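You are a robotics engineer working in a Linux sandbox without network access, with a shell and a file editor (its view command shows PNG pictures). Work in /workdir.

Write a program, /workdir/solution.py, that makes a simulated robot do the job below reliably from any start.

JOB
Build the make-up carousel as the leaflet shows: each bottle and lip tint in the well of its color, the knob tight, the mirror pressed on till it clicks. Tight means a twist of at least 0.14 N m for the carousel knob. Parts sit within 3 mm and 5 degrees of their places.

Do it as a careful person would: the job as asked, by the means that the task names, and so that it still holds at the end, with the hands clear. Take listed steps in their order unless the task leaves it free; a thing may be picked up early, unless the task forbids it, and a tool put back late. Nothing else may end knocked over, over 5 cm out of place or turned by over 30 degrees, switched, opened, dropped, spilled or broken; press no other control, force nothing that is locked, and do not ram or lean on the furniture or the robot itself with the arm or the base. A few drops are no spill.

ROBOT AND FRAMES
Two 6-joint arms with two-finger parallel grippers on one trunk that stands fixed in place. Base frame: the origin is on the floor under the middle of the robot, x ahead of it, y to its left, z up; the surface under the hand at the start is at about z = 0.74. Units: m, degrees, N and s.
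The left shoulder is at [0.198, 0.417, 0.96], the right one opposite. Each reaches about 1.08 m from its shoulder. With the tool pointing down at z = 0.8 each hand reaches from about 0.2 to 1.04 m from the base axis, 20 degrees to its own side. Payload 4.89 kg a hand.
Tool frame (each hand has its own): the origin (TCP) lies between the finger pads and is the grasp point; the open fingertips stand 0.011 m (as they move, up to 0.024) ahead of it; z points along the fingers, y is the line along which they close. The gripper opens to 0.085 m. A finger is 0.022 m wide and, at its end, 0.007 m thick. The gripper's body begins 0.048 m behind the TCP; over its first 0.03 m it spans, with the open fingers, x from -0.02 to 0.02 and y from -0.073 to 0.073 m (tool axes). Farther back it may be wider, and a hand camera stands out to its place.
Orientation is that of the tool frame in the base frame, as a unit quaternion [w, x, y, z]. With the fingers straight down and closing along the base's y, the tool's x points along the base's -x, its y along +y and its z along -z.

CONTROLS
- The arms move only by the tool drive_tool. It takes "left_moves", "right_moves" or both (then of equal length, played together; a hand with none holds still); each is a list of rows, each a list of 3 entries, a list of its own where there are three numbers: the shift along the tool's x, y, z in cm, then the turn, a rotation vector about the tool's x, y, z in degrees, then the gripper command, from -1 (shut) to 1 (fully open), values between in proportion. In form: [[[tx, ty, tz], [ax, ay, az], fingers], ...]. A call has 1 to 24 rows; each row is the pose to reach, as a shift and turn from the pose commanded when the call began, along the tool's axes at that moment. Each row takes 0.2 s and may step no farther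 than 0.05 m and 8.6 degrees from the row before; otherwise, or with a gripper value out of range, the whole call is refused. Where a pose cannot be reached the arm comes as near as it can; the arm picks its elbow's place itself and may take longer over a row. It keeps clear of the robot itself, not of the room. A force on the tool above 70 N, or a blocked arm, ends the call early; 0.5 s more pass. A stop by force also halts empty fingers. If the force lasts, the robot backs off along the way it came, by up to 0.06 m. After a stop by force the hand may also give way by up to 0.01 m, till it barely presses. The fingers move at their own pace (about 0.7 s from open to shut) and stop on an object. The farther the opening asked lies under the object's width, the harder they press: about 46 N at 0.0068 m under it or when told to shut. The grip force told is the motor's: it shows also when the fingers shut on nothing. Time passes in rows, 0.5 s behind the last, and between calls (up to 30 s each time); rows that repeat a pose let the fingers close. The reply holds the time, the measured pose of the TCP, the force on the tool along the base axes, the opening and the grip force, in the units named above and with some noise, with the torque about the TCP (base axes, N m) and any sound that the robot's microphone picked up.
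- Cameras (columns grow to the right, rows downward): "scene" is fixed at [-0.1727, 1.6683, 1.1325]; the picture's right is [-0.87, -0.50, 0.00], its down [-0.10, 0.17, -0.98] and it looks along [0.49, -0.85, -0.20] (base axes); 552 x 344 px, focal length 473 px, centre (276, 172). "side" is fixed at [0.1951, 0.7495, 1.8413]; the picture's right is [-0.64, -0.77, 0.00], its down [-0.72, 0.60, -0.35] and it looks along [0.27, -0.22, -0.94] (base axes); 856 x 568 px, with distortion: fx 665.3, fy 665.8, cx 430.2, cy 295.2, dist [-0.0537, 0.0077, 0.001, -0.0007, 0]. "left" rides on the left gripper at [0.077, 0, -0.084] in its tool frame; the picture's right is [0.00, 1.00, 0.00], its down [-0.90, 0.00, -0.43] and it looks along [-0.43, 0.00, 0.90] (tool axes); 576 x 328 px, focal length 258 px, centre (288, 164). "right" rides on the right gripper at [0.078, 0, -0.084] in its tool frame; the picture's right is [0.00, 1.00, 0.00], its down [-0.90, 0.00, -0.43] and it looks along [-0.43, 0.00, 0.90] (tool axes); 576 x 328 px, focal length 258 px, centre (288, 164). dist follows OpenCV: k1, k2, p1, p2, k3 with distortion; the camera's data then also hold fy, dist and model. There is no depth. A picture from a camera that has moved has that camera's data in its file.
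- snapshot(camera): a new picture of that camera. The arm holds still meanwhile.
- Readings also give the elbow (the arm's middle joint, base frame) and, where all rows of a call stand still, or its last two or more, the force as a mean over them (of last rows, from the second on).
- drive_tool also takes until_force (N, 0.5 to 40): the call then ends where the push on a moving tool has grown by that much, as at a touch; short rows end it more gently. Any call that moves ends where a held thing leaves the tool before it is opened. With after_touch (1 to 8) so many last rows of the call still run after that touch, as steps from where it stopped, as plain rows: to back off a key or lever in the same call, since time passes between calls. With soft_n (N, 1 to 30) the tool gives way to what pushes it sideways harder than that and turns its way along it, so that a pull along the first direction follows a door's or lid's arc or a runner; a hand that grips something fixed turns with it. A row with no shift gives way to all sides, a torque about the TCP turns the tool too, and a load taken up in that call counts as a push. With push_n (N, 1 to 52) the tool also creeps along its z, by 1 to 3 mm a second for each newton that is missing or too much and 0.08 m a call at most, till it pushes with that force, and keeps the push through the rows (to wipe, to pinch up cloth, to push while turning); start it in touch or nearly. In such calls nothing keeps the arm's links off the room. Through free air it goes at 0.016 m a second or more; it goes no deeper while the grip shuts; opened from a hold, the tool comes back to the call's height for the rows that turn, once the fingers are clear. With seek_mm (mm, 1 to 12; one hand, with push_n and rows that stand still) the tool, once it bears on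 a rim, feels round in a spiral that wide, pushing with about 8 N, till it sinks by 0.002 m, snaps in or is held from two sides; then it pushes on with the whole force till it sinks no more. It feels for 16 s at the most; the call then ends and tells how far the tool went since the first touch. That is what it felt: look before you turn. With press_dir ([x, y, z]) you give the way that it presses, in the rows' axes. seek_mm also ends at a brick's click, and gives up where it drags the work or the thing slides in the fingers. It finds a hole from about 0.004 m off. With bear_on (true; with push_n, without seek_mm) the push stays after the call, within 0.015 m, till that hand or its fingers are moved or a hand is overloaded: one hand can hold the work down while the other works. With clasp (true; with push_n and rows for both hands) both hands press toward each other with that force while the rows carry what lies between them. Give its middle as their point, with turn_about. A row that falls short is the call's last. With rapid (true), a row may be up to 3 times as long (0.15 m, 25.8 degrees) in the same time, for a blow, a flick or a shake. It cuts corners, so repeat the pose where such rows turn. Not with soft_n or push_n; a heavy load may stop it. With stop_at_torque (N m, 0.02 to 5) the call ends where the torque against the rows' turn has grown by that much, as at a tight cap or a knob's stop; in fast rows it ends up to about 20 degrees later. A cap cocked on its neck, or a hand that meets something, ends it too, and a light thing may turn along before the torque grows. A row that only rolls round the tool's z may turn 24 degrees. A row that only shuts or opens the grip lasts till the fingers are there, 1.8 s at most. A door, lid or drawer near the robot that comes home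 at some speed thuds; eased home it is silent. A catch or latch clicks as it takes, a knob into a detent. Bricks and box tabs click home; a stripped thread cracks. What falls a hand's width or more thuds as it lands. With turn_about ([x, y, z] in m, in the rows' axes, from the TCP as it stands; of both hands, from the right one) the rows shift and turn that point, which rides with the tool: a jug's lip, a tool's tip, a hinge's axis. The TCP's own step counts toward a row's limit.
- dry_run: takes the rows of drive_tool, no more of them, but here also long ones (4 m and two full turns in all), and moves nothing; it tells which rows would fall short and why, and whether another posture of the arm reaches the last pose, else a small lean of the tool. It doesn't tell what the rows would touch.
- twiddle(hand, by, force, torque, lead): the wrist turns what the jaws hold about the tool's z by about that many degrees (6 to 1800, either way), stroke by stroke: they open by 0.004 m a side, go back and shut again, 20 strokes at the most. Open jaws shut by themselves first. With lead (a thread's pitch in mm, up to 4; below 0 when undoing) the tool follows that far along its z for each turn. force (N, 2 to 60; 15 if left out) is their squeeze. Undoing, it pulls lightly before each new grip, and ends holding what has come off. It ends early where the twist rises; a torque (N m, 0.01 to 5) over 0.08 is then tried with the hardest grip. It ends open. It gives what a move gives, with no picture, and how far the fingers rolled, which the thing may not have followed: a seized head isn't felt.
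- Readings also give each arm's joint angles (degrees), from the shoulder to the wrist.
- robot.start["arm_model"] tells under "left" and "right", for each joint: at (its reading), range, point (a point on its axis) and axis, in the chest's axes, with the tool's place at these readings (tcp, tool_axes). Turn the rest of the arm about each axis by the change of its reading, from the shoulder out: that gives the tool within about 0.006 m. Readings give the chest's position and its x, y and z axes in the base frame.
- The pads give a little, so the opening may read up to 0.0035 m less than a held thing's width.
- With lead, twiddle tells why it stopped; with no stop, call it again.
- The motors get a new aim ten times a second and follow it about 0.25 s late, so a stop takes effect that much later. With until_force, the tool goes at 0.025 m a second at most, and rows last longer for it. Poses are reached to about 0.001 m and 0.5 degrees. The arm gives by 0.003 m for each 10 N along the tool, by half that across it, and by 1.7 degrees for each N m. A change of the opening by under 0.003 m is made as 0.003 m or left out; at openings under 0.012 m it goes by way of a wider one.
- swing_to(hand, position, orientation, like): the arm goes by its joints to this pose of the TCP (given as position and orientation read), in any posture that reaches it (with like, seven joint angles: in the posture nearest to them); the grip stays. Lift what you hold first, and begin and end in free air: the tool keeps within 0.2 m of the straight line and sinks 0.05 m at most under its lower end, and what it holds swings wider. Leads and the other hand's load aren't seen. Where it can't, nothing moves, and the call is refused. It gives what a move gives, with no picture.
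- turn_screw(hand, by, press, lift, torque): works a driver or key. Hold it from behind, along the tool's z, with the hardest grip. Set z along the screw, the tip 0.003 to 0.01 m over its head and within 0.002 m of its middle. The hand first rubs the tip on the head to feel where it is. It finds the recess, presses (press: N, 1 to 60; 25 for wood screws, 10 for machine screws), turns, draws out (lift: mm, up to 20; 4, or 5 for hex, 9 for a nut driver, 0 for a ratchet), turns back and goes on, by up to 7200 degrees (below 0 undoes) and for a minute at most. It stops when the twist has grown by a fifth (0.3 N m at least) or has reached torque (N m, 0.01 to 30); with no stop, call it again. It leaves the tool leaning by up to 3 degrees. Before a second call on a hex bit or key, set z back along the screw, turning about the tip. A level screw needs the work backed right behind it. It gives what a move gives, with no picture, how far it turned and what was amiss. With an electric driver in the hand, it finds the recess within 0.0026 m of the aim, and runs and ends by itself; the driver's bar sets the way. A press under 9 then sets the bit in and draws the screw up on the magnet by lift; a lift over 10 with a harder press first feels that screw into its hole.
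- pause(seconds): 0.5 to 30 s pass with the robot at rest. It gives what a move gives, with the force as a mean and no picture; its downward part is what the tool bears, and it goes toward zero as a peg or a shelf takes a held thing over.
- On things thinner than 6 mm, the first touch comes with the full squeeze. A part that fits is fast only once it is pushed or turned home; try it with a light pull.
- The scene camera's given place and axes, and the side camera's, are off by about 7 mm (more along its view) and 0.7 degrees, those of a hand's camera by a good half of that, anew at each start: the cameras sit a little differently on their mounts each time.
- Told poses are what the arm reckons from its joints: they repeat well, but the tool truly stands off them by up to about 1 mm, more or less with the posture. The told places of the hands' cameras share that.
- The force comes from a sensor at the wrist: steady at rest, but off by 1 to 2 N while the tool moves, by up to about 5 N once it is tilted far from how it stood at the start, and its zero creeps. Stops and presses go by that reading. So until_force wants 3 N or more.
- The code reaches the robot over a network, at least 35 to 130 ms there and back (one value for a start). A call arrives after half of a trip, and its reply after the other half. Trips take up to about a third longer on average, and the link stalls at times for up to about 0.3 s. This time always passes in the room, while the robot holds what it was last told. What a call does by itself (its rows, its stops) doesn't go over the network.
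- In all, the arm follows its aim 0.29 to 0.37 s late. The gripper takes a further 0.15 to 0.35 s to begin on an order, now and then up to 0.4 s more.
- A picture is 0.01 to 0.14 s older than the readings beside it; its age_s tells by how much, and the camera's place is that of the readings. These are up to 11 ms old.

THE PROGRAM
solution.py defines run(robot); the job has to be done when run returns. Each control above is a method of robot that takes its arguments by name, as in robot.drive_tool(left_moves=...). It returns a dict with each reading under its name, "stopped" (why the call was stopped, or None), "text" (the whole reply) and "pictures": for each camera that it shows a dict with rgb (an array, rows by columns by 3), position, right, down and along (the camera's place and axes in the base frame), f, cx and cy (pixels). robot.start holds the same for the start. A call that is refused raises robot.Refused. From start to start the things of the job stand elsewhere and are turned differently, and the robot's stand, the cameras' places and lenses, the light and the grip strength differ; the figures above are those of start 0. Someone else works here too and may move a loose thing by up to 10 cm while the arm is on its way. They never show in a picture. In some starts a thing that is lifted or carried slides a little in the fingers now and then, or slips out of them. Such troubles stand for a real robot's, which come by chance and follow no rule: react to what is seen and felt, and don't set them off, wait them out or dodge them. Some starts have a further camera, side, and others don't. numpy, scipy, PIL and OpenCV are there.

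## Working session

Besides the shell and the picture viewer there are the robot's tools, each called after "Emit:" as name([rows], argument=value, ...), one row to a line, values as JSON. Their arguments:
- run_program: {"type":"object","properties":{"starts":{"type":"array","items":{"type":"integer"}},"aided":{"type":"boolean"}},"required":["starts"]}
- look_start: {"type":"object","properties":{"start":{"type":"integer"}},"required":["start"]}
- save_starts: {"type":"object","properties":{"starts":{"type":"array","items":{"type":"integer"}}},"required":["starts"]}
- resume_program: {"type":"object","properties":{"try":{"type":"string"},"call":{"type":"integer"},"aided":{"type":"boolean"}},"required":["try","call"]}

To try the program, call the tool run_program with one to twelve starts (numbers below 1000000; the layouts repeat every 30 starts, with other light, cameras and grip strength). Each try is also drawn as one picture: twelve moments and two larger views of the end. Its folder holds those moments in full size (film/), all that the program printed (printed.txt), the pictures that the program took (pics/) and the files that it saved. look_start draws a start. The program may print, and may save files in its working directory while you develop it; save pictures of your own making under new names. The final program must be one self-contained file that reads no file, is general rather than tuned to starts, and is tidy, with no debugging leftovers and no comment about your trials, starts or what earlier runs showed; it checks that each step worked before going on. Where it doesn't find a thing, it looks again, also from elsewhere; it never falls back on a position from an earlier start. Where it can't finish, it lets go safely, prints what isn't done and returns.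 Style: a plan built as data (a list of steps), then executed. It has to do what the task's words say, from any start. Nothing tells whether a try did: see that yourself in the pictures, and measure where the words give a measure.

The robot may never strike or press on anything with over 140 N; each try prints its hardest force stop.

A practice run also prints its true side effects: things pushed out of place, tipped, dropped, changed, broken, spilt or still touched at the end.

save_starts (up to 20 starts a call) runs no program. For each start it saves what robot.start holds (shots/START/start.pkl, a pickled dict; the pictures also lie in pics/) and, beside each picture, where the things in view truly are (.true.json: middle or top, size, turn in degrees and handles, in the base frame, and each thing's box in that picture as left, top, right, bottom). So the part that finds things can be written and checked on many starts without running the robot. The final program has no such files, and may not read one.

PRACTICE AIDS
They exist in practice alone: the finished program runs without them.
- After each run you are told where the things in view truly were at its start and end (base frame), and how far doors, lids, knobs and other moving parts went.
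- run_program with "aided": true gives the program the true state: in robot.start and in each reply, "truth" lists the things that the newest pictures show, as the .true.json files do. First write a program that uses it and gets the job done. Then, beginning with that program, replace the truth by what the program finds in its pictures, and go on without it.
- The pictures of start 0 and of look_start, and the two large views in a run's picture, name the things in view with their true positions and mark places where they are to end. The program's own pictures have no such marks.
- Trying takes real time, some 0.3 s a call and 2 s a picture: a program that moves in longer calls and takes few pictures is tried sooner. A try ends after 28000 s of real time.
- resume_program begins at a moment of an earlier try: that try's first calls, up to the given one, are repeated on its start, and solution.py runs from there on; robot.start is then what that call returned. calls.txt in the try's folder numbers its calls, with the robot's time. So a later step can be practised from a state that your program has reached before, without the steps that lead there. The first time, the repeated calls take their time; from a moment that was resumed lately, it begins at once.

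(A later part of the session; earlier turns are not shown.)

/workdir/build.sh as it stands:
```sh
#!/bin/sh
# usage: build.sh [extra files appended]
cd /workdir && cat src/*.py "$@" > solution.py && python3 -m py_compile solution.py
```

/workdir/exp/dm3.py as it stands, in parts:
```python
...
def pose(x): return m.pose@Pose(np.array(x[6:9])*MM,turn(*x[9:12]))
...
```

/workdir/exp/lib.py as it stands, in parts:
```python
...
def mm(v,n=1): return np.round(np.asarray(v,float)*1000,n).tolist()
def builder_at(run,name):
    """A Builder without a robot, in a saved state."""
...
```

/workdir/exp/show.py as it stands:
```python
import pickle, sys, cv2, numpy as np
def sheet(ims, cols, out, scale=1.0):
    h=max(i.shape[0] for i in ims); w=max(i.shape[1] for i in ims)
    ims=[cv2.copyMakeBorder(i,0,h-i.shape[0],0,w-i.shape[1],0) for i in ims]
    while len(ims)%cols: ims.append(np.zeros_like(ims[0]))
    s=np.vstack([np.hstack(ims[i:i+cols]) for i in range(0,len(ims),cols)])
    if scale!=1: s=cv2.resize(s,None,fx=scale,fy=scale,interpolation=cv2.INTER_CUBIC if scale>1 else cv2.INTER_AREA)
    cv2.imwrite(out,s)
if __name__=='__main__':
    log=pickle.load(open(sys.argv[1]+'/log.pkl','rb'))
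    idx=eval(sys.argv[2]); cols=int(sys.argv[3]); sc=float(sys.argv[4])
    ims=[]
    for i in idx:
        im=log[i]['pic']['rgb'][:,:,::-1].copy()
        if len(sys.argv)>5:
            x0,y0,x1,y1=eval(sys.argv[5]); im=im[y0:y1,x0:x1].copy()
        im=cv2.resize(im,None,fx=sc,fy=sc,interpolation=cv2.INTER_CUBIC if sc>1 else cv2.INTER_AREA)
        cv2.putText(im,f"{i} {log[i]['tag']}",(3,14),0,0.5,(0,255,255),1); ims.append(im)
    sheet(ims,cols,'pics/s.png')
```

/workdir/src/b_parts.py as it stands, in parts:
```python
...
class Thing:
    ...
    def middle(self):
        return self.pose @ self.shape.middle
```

```bash
cd /workdir && cat src/h_search.py
```

```text
# ---------------------------------------------------------------------------
# Finding the tray and the parts in pictures
# ---------------------------------------------------------------------------

SEARCH_PITCH = 3 * MM
TRAY_BORDER = 5.5 * MM
FOUND, SURE = 0.48, 0.68
# About how high over a large part's underside a thing that has fallen onto it comes to lie.
DECK_LEVELS = {"foot": 22 * MM, "large tier": 12 * MM, "small tier": 12 * MM}


def painted(views, points, paint):
    """The mean over the views of a paint at these points, and how many views show each."""
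    total, count = np.zeros((2, *points.shape[:-1]))
    for view in views:
        pixels = view.project(points)
        shown = view.contains(pixels) & (sample(view.uncovered(), pixels) > 0.99)
        total += shown * sample(view.paint(paint), pixels)
        count += shown
    return total / np.maximum(count, 1), count


def largest_patch(mask, least):
    labels, count = ndimage.label(ndimage.binary_opening(mask, iterations=3))
    sizes = np.bincount(labels.ravel())[1:]
    return labels == sizes.argmax() + 1 if count and sizes.max() > least else None


def find_tray(views, level):
    """The tray's frame (y away from the robot) and half sizes, and whether all of it was seen."""
    pitch = 0.003
    grid = level_grid(Pose([0.7, 0.0, level], turn(z=20)), (0.8, 1.2), pitch)
    purple, seen = painted(views, grid, "tray")
    region = largest_patch(purple > 0.45, 0.01 / pitch ** 2)
    if region is None:
        return None
    centre, size, angle = cv2.minAreaRect(grid[region][:, :2].astype(np.float32))
    if size[0] < size[1]:
        size, angle = size[::-1], angle + 90
    if toward(angle + 90)[:2] @ centre < 0:
        angle += 180
    tray, half = Pose([*centre, level], turn(z=angle)), np.array(size) / 2 + TRAY_BORDER
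    around = (np.abs((tray.inverse @ grid)[..., :2]) < half + 0.02).all(-1)
    return tray, half, (seen[around] > 0).mean() > 0.95


def find_leaflet(scene, views):
    """The ends of the leaflet's lower edge; if it isn't seen, all the room behind the tray."""
    pitch, (half_length, half_depth) = 0.003, scene.tray_half
    behind = scene.tray @ Pose([0.0, half_depth + 0.14, -TRAY_THICKNESS])
    grid = level_grid(behind, (half_length + 0.1, 0.13), pitch)
    white = ndimage.binary_closing(painted(views, grid, "steel")[0] > 0.55, iterations=3)
    region = largest_patch(white, 0.008 / pitch ** 2)
    if region is not None:
        hull = cv2.convexHull((behind.inverse @ grid[region])[:, :2].astype(np.float32))
        corners = np.pad(cv2.approxPolyDP(hull, 0.008, True)[:, 0], ((0, 0), (0, 1)))
        left, right = max(zip(corners, np.roll(corners, -1, 0)), key=lambda side: side[1][0] - side[0][0])
        if right[0] - left[0] > 0.3:
            return behind @ np.array([left + 0.02 * unit(left - right), right + 0.02 * unit(right - left)])
    return behind @ np.array([[-half_length, -0.12, 0.0], [half_length, -0.12, 0.0]])


@functools.cache
def probes(kind, up):
    """Points just inside the part, which show their piece's paint from above, and just outside, which don't."""
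    shape, groups, eye = SHAPES[kind], {}, np.multiply(up, 10.0)
    solids = Solids((Pose(), shape.pieces))
    for piece in shape.pieces:
        if piece.paint:
            skin = piece.pose.inverse @ surface_points([piece], 5 * MM)
            inside = piece.pose @ (skin * np.maximum(1 - 2 * MM / piece.half, 0.0))
            inside = inside[[bool(solids.pieces[index].paint) for index in solids.cast(eye, inside - eye)[1]]]
            outside = piece.pose @ (skin * (1 + 5 * MM / piece.half))
            outside = outside[solids.distance(outside) > 3 * MM]
            groups.setdefault((piece.paint, 1.0), []).extend(inside)
            groups.setdefault((piece.paint, -0.5), []).extend(outside)
    chance = np.random.default_rng(0)
    return {key: chance.permutation(points)[:40] for key, points in groups.items() if points}


class PaintVolume:
    """How strongly the views agree on a paint at each place over the table, or over a large part."""

    def __init__(self, scene, views, known, region=None, deck=None):
        self.scene, self.views, self.layers = scene, views, {}
        self.masks = [view.uncovered([thing for thing in known if not (deck and thing.kind in LARGE_PARTS)])
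                      for view in views]
        if deck:
            centre = deck.pose.p + UP * DECK_LEVELS[deck.kind]
            self.grid = level_grid(Pose(centre, scene.tray.R), [deck.shape.radius + 0.015] * 2, SEARCH_PITCH)
            self.on_table = np.linalg.norm(self.grid - centre, axis=-1) < deck.shape.radius + 0.015
            return
        centre, half = region or (scene.tray.p, scene.tray_half + (0.14, 0.12))
        self.grid = level_grid(Pose(centre, scene.tray.R), half, SEARCH_PITCH)
        self.grid[..., 2] = scene.ground(self.grid)
        table = sum(painted(views, self.grid, paint)[0] for paint in ("tray", "wood")) > 0.6
        self.on_table = ndimage.binary_fill_holes(
            ndimage.distance_transform_edt(~ndimage.binary_opening(table, iterations=3)) < 9)
        if scene.leaflet.n:
            self.on_table &= KDTree(scene.leaflet.data[:, :2]).query(self.grid[..., :2])[0] > 0.012

    def layer(self, paint, index):
        if (paint, index) not in self.layers:
            points = (self.grid + UP * index * SEARCH_PITCH).astype(np.float32)
            total, count = np.zeros((2, *points.shape[:2]), np.float32)
            for view, mask in zip(self.views, self.masks):
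                pixels = view.project(points).astype(np.float32)
                shown = cv2.remap(mask, pixels, None, cv2.INTER_NEAREST) > 0
                total += shown * sample(view.paint(paint), pixels)
                count += shown
            self.layers[paint, index] = np.pad((total / (count + 0.3)) ** 1.3, 40)
        return self.layers[paint, index]

    def match(self, kind, stance):
        """For each place of the grid, how well the part in that stance explains the paints."""
        (rows, columns), groups = self.grid.shape[:2], probes(kind, tuple(stance.R[2].round(2)))
        merits = {paint: np.zeros((rows, columns), np.float32) for paint, _ in groups}
        for (paint, sign), points in groups.items():
            cells = np.round((stance @ points) / SEARCH_PITCH).astype(int)
            cells = cells[(cells[:, 2] >= 0) & (cells[:, 2] < 26)] + (40, 40, 0)
            for x, y, z in cells:
                merits[paint] += self.layer(paint, z)[y:y + rows, x:x + columns] * np.float32(sign / len(cells))
        floors = [np.maximum(merit, 0) + (0.01 if paint in BOTTLES + TINTS else 0.1) for paint, merit in merits.items()]
        return np.prod(floors, 0) ** (1 / len(floors)) * self.on_table

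    def seeds(self, kind, stance, count):
        """The likeliest places of the part in one stance, each with its poses for all turns."""
        shape, paints = SHAPES[kind], {piece.paint for piece in SHAPES[kind].pieces}
        self.layers = {key: layer for key, layer in self.layers.items() if key[0] in paints}
        period = shape.symmetry if stance.tilt < 1 else 180 if shape.flips and stance.tilt > 89 else 360
        stances = [Pose(R=turn(z=yaw)) @ stance for yaw in np.arange(0, max(period, 1), 10)]
        merits = np.array([self.match(kind, each).astype(np.float16) for each in stances])
        best = merits.max(0).astype(np.float32)
        peaks = np.argwhere((best == ndimage.maximum_filter(best, 7)) & (best > max(0.12, 0.4 * best.max())))
        for y, x in sorted(peaks, key=lambda peak: -best[tuple(peak)])[:count]:
            top, left = max(0, y - 4), max(0, x - 4)
            near = merits[:, top:y + 5, left:x + 5]
            spots = [np.unravel_index(each.argmax(), each.shape) for each in near]
            order = np.argsort(-near.max((1, 2)))[:36 if shape.shiny else 4]
            yield [Pose(self.grid[top + spots[k][0], left + spots[k][1]], self.scene.tray.R) @ stances[k]
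                   for k in order]


def agreement(thing, views, others, shifts=np.zeros((1, 3))):
    """How well the pictures bear out the thing's edges and paints, from 0 to 1, for each shift."""
    around = [other.placed for other in others if other is not thing]
    solids = Solids(thing.placed)
    (support, spill), paints = np.zeros((2, 2, len(shifts))), collections.defaultdict(float)
    for view in views:
        edges = outline(view, thing, around, 3.0 if len(shifts) == 1 else 4.5)
        if len(edges.points) < 8 or edges.share < 0.25:
            continue
        moves = view.project(thing.middle + shifts) - view.project(thing.middle)
        support += view.edge_support(edges, moves)
        inner = view.pixels_around(thing, 12)
        pixels = np.vstack([inner, edges.pixels + 2.5 * edges.normals, edges.pixels - 2.5 * edges.normals])
        depth, index = solids.cast(view.camera.p, view.rays(pixels))
        shown = depth < in_the_way(view, thing, around).cast(view.camera.p, view.rays(pixels), MM)[0]
        hit, count = np.isfinite(depth)[len(inner):], len(edges.pixels)
        spilt = ~hit & np.roll(hit, count)
        names = np.array([piece.paint for piece in solids.pieces])[index]
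        for name in set(names[shown]) - {""}:
            paints[name] += tally(view.paint(name), pixels[shown & (names == name)], moves)
            beside = pixels[len(inner):][spilt & (np.roll(names[len(inner):], count) == name)]
            spill += tally(view.paint(name), beside, moves)
    if not paints:
        return np.zeros(len(shifts))
    sums, counts = np.swapaxes(list(paints.values()), 0, 1)
    colour = np.minimum(np.average(sums / counts, 0, counts ** 0.5) / 0.7, 1.0) * (1 - 0.6 * spill[0] / (spill[1] + 1))
    return (support[0] / support[1]) ** 0.7 * colour ** 0.5


def by_score(thing):
    return thing.score


def shift_grid(reach, pitch, heights):
    ticks = np.arange(-reach, reach + pitch / 2, pitch)
    return np.stack(np.meshgrid(ticks, ticks, heights), -1).reshape(-1, 3) * MM


def shifted(thing, views, others, shifts):
    scores = agreement(thing, views, others, shifts)
    return Thing(thing.kind, thing.pose.moved(shifts[scores.argmax()]), scores.max())


def fitted(thing, views, others):
    thing = Thing(thing.kind, thing.pose)
    fit([thing], [resting_tie(thing, views)], views, others, reaches=(2.5, 2, 2, 1.5))
    thing.score = agreement(thing, views, others)[0]
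    return thing


def fitted_upright(thing, views, others):
    thing = Thing(thing.kind, thing.pose)
    upright = Pose(thing.pose.p, turn_onto(thing.pose.axis, UP) @ thing.pose.R)
    fit([thing], [Tie(upright, (2, 2, 0.5), (0.05, 0.05, 10))], views, others, search=6)
    thing.score = agreement(thing, views, others)[0]
    return thing


def wobbles(thing):
    """The thing turned a little about those of its axes about which it can be, and would look, different."""
    tipped = thing.pose.tilt > 2 or thing.shape.symmetry == 360
    axes = thing.pose.R.T[[tipped or thing.kind == "divider", tipped, thing.shape.symmetry > 0]]
    return [Thing(thing.kind, thing.pose.turned(turn(*axis * angle), thing.middle))
            for axis in axes for angle in (-12, -8, -4, 4, 8, 12)]


def best_of(kind, poses, views, others):
    """The thing that fits the views best, starting from about these poses."""
    deep = len(views) > 2
    coarse = shift_grid(7.5, 1.5, np.arange(-8, 9, 4) if deep else [0])
    fine = shift_grid(4.5, 0.75, np.arange(-6, 7, 1.5) if deep else [0])
    near = shift_grid(3, 1, np.arange(-6, 7, 2) if deep else [0])
    trials = sorted((shifted(Thing(kind, pose), views, others, coarse) for pose in poses), key=by_score)[-3:]
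    if trials[-1].score < 0.25:
        return trials[-1]
    best = max((fitted(thing, views, others) for thing in trials), key=by_score)
    for _ in range(4):
        in_doubt = 0.3 < best.score and (best.score < SURE or best.pose.tilt > 2)
        turned = [shifted(thing, views, others, near) for thing in wobbles(best) if in_doubt]
        other = max([shifted(best, views, others, fine), *turned], key=by_score)
        if other not in turned and best.pose.gap(other.pose)[0] < 0.8 * MM:
            break
        other = fitted(other, views, others)
        if other.score < best.score + 0.005:
            break
        best = other
    return best


def likeliest(kind, poses, views, others):
    return max((Thing(kind, pose, agreement(Thing(kind, pose), views, others)[0]) for pose in poses), key=by_score)


def best_spin(thing, views, others, spins):
    """The thing as the views show it to be turned about its axis, if it is a tier or the mirror."""
    spins = spins if thing.shape.symmetry == 360 else [0]
    return likeliest(thing.kind, [thing.pose @ Pose(R=turn(z=spin)) for spin in spins], views, others)


def overlap(a, b):
    """Whether two things take up much of the same room."""
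    small, large = sorted((a, b), key=lambda thing: thing.shape.extent)
    if np.linalg.norm(a.middle - b.middle) > a.shape.extent + b.shape.extent:
        return False
    return (Solids(large.placed).distance(small.pose @ small.shape.cloud[::3]) < 1.5 * MM).mean() > 0.25


def resting_tie(thing, views):
    """A resting part's freedom in a fit: several views may also tell its height and a lean."""
    if thing.pose.tilt < 2:
        upright = Pose(thing.pose.p, turn_onto(thing.pose.axis, UP) @ thing.pose.R)
        return Tie(upright, (6, 6, 3 if len(views) > 2 else 0.7), (0.05, 0.05, 10), Pose(thing.middle))
    if len(views) > 2:
        return Tie(thing.pose, (6, 6, 3), (5, 5, 10), Pose(thing.middle))
    return Tie(thing.pose, (6, 6, 0.7), (0.3, 0.3, 10), Pose(thing.middle))


def search(scene, views, kinds, known, region=None, least=FOUND, deck=None):
    """The things of these kinds that the views show beside the known ones, and their stands."""
    volume, found = PaintVolume(scene, views, known, region, deck), []
    candidates = {kind: [] for kind in kinds}
    for kind, things in candidates.items():
        forms = [f"{kind} on {STANDS[kind][0]}", kind] if kind in STANDS and not deck else [kind]
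        for form, stance in [(form, stance) for form in forms for stance in SHAPES[form].stances()]:
            for poses in volume.seeds(form, stance, kinds.count(kind) + 3):
                if sum(thing.score > SURE for thing in things) >= kinds.count(kind):
                    break
                if not any(overlap(Thing(form, poses[0]), other) for other in known):
                    things.append(best_of(form, poses, views, known))
    wanted = list(kinds)
    ranked = sorted(((kind, thing) for kind, things in candidates.items() for thing in things),
                    key=lambda pair: -pair[1].score - 0.05 * (pair[0] != pair[1].kind))
    for kind, thing in ranked:
        if kind in wanted and thing.score > 0.7 * least and not any(overlap(thing, other) for other in found):
            wanted.remove(kind)
            found.append(thing)
    for index, thing in enumerate(found if len(found) > 1 else []):
        found[index] = best_of(thing.kind, [thing.pose], views, known + found[:index] + found[index + 1:])
    return [part for thing in found if thing.score > least for part in off_stand(thing)]


def off_stand(thing):
    kind, _, stand = thing.kind.partition(" on ")
    if not stand:
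        return [thing]
    return [Thing(kind, thing.pose @ Pose(UP * STANDS[kind][1]), thing.score), Thing(stand, thing.pose)]
```

```bash
cd /workdir && cp solution.py old/solution_043.py && cp -r src old/src_043 && echo '{"text":200,"until":5}' > dev.json && ./build.sh exp/dev.py && echo ok
```

```text
ok
```

Emit:
run_program(starts=[126], aided=true)

```text
start 126: the program ran to its end; ended at 474 s after 333 calls; force stops 0; side effects: none; picture: runs/044_start126/film.png
truly, at the start (base frame, m): carousel foot middle [0.774, -0.052, 0.829], turned -135.0 degrees; turntable bearing middle [0.748, 0.122, 0.752], turned -36.0 degrees; large carousel tier middle [0.95, 0.103, 0.765], turned -135.0 degrees; carousel divider middle [0.509, -0.276, 0.773], turned -135.0 degrees; carousel divider middle [0.535, -0.301, 0.773], turned -135.0 degrees; carousel divider middle [0.56, -0.327, 0.773], turned -135.0 degrees; carousel divider middle [0.585, -0.352, 0.773], turned -135.0 degrees; red nail lacquer middle [0.646, -0.09, 0.779], turned -42.0 degrees; teal nail lacquer middle [0.777, 0.227, 0.779], turned 168.0 degrees; yellow nail lacquer middle [0.645, 0.099, 0.779], turned -143.0 degrees; blue nail lacquer middle [0.849, 0.206, 0.779], turned -138.0 degrees; carousel spacer middle [0.593, 0.033, 0.771], turned -30.0 degrees; small carousel tier middle [0.648, -0.252, 0.767], turned 164.0 degrees; pink lip tint middle [0.486, -0.165, 0.781], turned -40.0 degrees; orange lip tint middle [0.533, 0.047, 0.749], turned -143.0 degrees; purple lip tint middle [0.462, -0.114, 0.781], turned 150.0 degrees
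truly, at the end (base frame, m): carousel foot middle [0.774, -0.053, 0.829], turned -135.0 degrees; turntable bearing middle [0.774, -0.053, 0.772], turned -66.0 degrees; large carousel tier middle [0.775, -0.053, 0.794], turned -132.0 degrees; carousel divider middle [0.737, -0.096, 0.807], turned 48.0 degrees; carousel divider middle [0.817, -0.091, 0.807], turned -42.0 degrees; carousel divider middle [0.812, -0.011, 0.807], turned 48.0 degrees; carousel divider middle [0.732, -0.015, 0.807], turned 138.0 degrees; red nail lacquer middle [0.646, -0.09, 0.779], turned -42.0 degrees; teal nail lacquer middle [0.777, 0.227, 0.779], turned 168.0 degrees; yellow nail lacquer middle [0.645, 0.099, 0.779], turned -143.0 degrees; blue nail lacquer middle [0.849, 0.206, 0.779], turned -138.0 degrees; carousel spacer middle [0.593, 0.033, 0.771], turned -30.0 degrees; small carousel tier middle [0.649, -0.253, 0.767], turned 164.0 degrees; pink lip tint middle [0.486, -0.165, 0.781], turned -40.0 degrees; orange lip tint middle [0.533, 0.047, 0.749], turned -143.0 degrees; purple lip tint middle [0.462, -0.114, 0.781], turned 150.0 degrees
6 CPs ['Trying again: the divider is no longer where it was.']
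```

```bash
cd /workdir && ./lg 044 170 | grep -E "^CP|take|Trying|seated|dry|END|!" ; cat runs/043_start126/printed.txt | head -20
```

```text
CP 0 call 57 t=91 cpu=74 pic=18 bearing
take #69 bearing left c17 lean 7 world 8/7 tip [0,0,3.0] gap 6
> seated bearing 0.5 [0.1,-0.2,0] t0.0 drop 0.1 clicks 0
CP 1 call 126 t=185 cpu=77 pic=33 large tier
take #128 large tier left c15 lean 38 world 38/38 tip [-3.0,6.0,19.0] gap 6
> seated large tier 0.81 [0.2,-0.1,0.1] t0.0 drop 0.2 clicks 0
CP 2 call 168 t=246 cpu=85 pic=45 divider
take #170 divider left c3 lean 7 world 8/8 tip [0,0,20.0] gap 6
> seated divider 0.69 [0.5,0,-1.0] t0.0 drop 0 clicks 0
CP 3 call 198 t=288 cpu=88 pic=55 divider
take #200 divider left c18 lean 8 world 7/7 tip [0,0,23.0] gap 3
! take the divider is no longer where it was
> Trying again: the divider is no longer where it was.
take #218 divider left c12 lean 7 world 8/7 tip [0,0,20.0] gap 6
> seated divider 0.63 [-0.1,0.3,-0.3] t0.0 drop 0 clicks 0
CP 4 call 255 t=357 cpu=98 pic=74 divider
take #257 divider left c23 lean -7 world 8/7 tip [0,0,33.0] gap 6
> seated divider 0.55 [-0.6,-0.2,-0.6] t0.0 drop 0 clicks 0
CP 5 call 283 t=402 cpu=104 pic=83 divider
take #306 divider right c14 lean 0 world 0/0 tip [0,0,33.0] gap 6
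> seated divider 0.51 [-0.1,-0.5,-0.6] t0.0 drop 0 clicks 0
Stopping: the divider could not be put in its place. Not done: divider, divider, red bottle, teal bottle, yellow bottle, blue bottle, spacer, small tier, washer, knob, pink tint, orange tint, purple tint, brown tint, mirror.
```

```bash
cd /workdir && ./lg 044 200 | sed -n '/CP 3/,/CP 4/p' | head -24; ls runs/043_start126; cd exp; export OMP_NUM_THREADS=1 OPENBLAS_NUM_THREADS=1; python3 -c "
from lib import *
for cp in ('cp00','cp04'):
    b=builder_at('044',cp)
    print([(t.kind,mm(t.middle[:2],0),round(t.pose.tilt),round(t.score,2)) for t in b.scene.things if cp=='cp00' or t.kind in('divider','rack')])
"; cat t126.py | head -40
```

```text
CP 3 call 198 t=288 cpu=88 pic=55 divider
take #200 divider left c18 lean 8 world 7/7 tip [0,0,23.0] gap 3
seen divider 0.76 [0,0.69,-1.53] [0,0,-0.4] t0
! take the divider is no longer where it was
> Trying again: the divider is no longer where it was.
take #218 divider left c12 lean 7 world 8/7 tip [0,0,20.0] gap 6
seen divider 0.77 [0.18,0.32,0.02] [0,0,0.3] t0
#225 uf7.0 z=793.4 F=[0.3,-0.2,0.6] w=15.9 | 
seen divider 0.72 [0,0.06,-0.06] [0,0,0.1] t0
load p66 0.86 [0.02,0.09,0.01] [0,0,0] w4.1 TRUE [0,0,0] t0/0
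load p67 0 [0,0,0] [0,0,0] w4.1 TRUE [1.0,0,0] t0/0
host large tier 0.85 [-0.22,0.21,0.17] [0.1,0,0.1]
#235 uf5.0 z=840.2 F=[0.1,-0.1,0.4] w=4.1 | 
> lower h=14.9 left=-0.4 tw=-0.01
load p68 0 [0,0,0] [0,0,0] w4.1 TRUE [0,0,0] t0/0
host large tier 0.82 [0.01,-0.14,0.04] [0,0,0]
#238 uf3.5 z=825.1 F=[-0.9,0,1.7] w=4.1 | r 19: TOUCH
> lower h=-0.1 left=4.9 tw=0.02
host large tier 0.81 [-0.11,0.08,0.02] [0,0,-0.1]
host large tier 0.84 [-0.04,-0.33,-0.29] [0,0,0.1]
> seated divider 0.63 [-0.1,0.3,-0.3] t0.0 drop 0 clicks 0
CP 4 call 255 t=357 cpu=98 pic=74 divider
calls.txt
film
film.png
pics
printed.txt
solution.py
[('large tier', [950.0, 104.0], 0, np.float64(0.81)), ('small tier', [648.0, -252.0], 0, np.float64(0.75)), ('foot', [774.0, -52.0], 0, np.float64(0.74)), ('divider', [509.0, -276.0], 0, np.float64(0.75)), ('rack', [509.0, -276.0], 0, 0.0), ('divider', [585.0, -351.0], 0, np.float64(0.71)), ('rack', [585.0, -351.0], 0, 0.0), ('divider', [570.0, -333.0], 0, np.float64(0.52)), ('rack', [570.0, -333.0], 0, 0.0), ('bearing', [748.0, 122.0], 0, np.float64(0.83)), ('washer', [583.0, -151.0], 0, np.float64(0.78)), ('pedestal', [583.0, -151.0], 0, 0.0), ('blue bottle', [848.0, 207.0], 0, np.float64(0.82)), ('purple tint', [462.0, -114.0], 0, np.float64(0.8)), ('spacer', [593.0, 33.0], 0, np.float64(0.78)), ('divider', [535.0, -301.0], 0, np.float64(0.72)), ('rack', [535.0, -301.0], 0, 0.0), ('pink tint', [486.0, -165.0], 0, np.float64(0.77)), ('yellow bottle', [645.0, 99.0], 0, np.float64(0.77)), ('teal bottle', [777.0, 227.0], 0, np.float64(0.76)), ('red bottle', [646.0, -90.0], 0, np.float64(0.74)), ('brown tint', [823.0, 96.0], 0, np.float64(0.67)), ('knob', [473.0, -50.0], 17, np.float64(0.67)), ('orange tint', [533.0, 47.0], 89, np.float64(0.66)), ('mirror', [616.0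, -421.0], 95, np.float64(0.61)), ('cup', [509.0, -161.0], 0, np.float64(0.6)), ('cup', [618.0, 5.0], 0, np.float64(0.56)), ('cup', [717.0, 102.0], 0, np.float64(0.55))]
[('divider', [736.0, -95.0], 0, np.float64(0.72)), ('rack', [509.0, -276.0], 0, 0.0), ('divider', [585.0, -351.0], 0, np.float64(0.71)), ('rack', [585.0, -351.0], 0, 0.0), ('rack', [570.0, -333.0], 0, 0.0), ('divider', [817.0, -91.0], 0, np.float64(0.72)), ('rack', [535.0, -301.0], 0, 0.0), ('divider', [560.0, -326.0], 0, np.float64(0.85)), ('rack', [560.0, -326.0], 0, 0.0)]
from rs import *
import plan
b=replayer('043_start126'); b.lookout.survey(); log=[]
for step in PLAN[:4]: plan.simulate(b,step,log)
run,fs=raw_pics('043_start126'); T=[int(l.split()[0]) for l in open(run+'/calls.txt') if 'snapshot' in l]
sc=b.scene; h=b.hands[0]; b.hands[1].pose=b.hands[1].rest
V=[b.view_of(T.index(c),0.016) for c in (226,229,232)]
print(mm(sc.one('large tier').pose.p),bearing_of(sc.one('large tier').pose.R[:,0]))
print(b.lookout.follow_host(sc.one('large tier'),V),mm(sc.one('large tier').pose.p),bearing_of(sc.one('large tier').pose.R[:,0]))
h.pose=V[-1].tool if hasattr(V[-1],'tool') else V[-1].pose; h.opening=0.016
print(mm(h.pose.p,0),h.demands(h.pose))
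for th in sc.loose('divider'):
    tr=b.direct(PLAN[4],th); print(mm(th.middle,0),plan.show(tr)); tool=tr.source@tr.grasp.tool
    t0=time.time(); p=tr.hand.route(tool.raised(HOVER)); print(p and len(p),time.time()-t0,tr.hand.demands(tool.raised(HOVER)))
```

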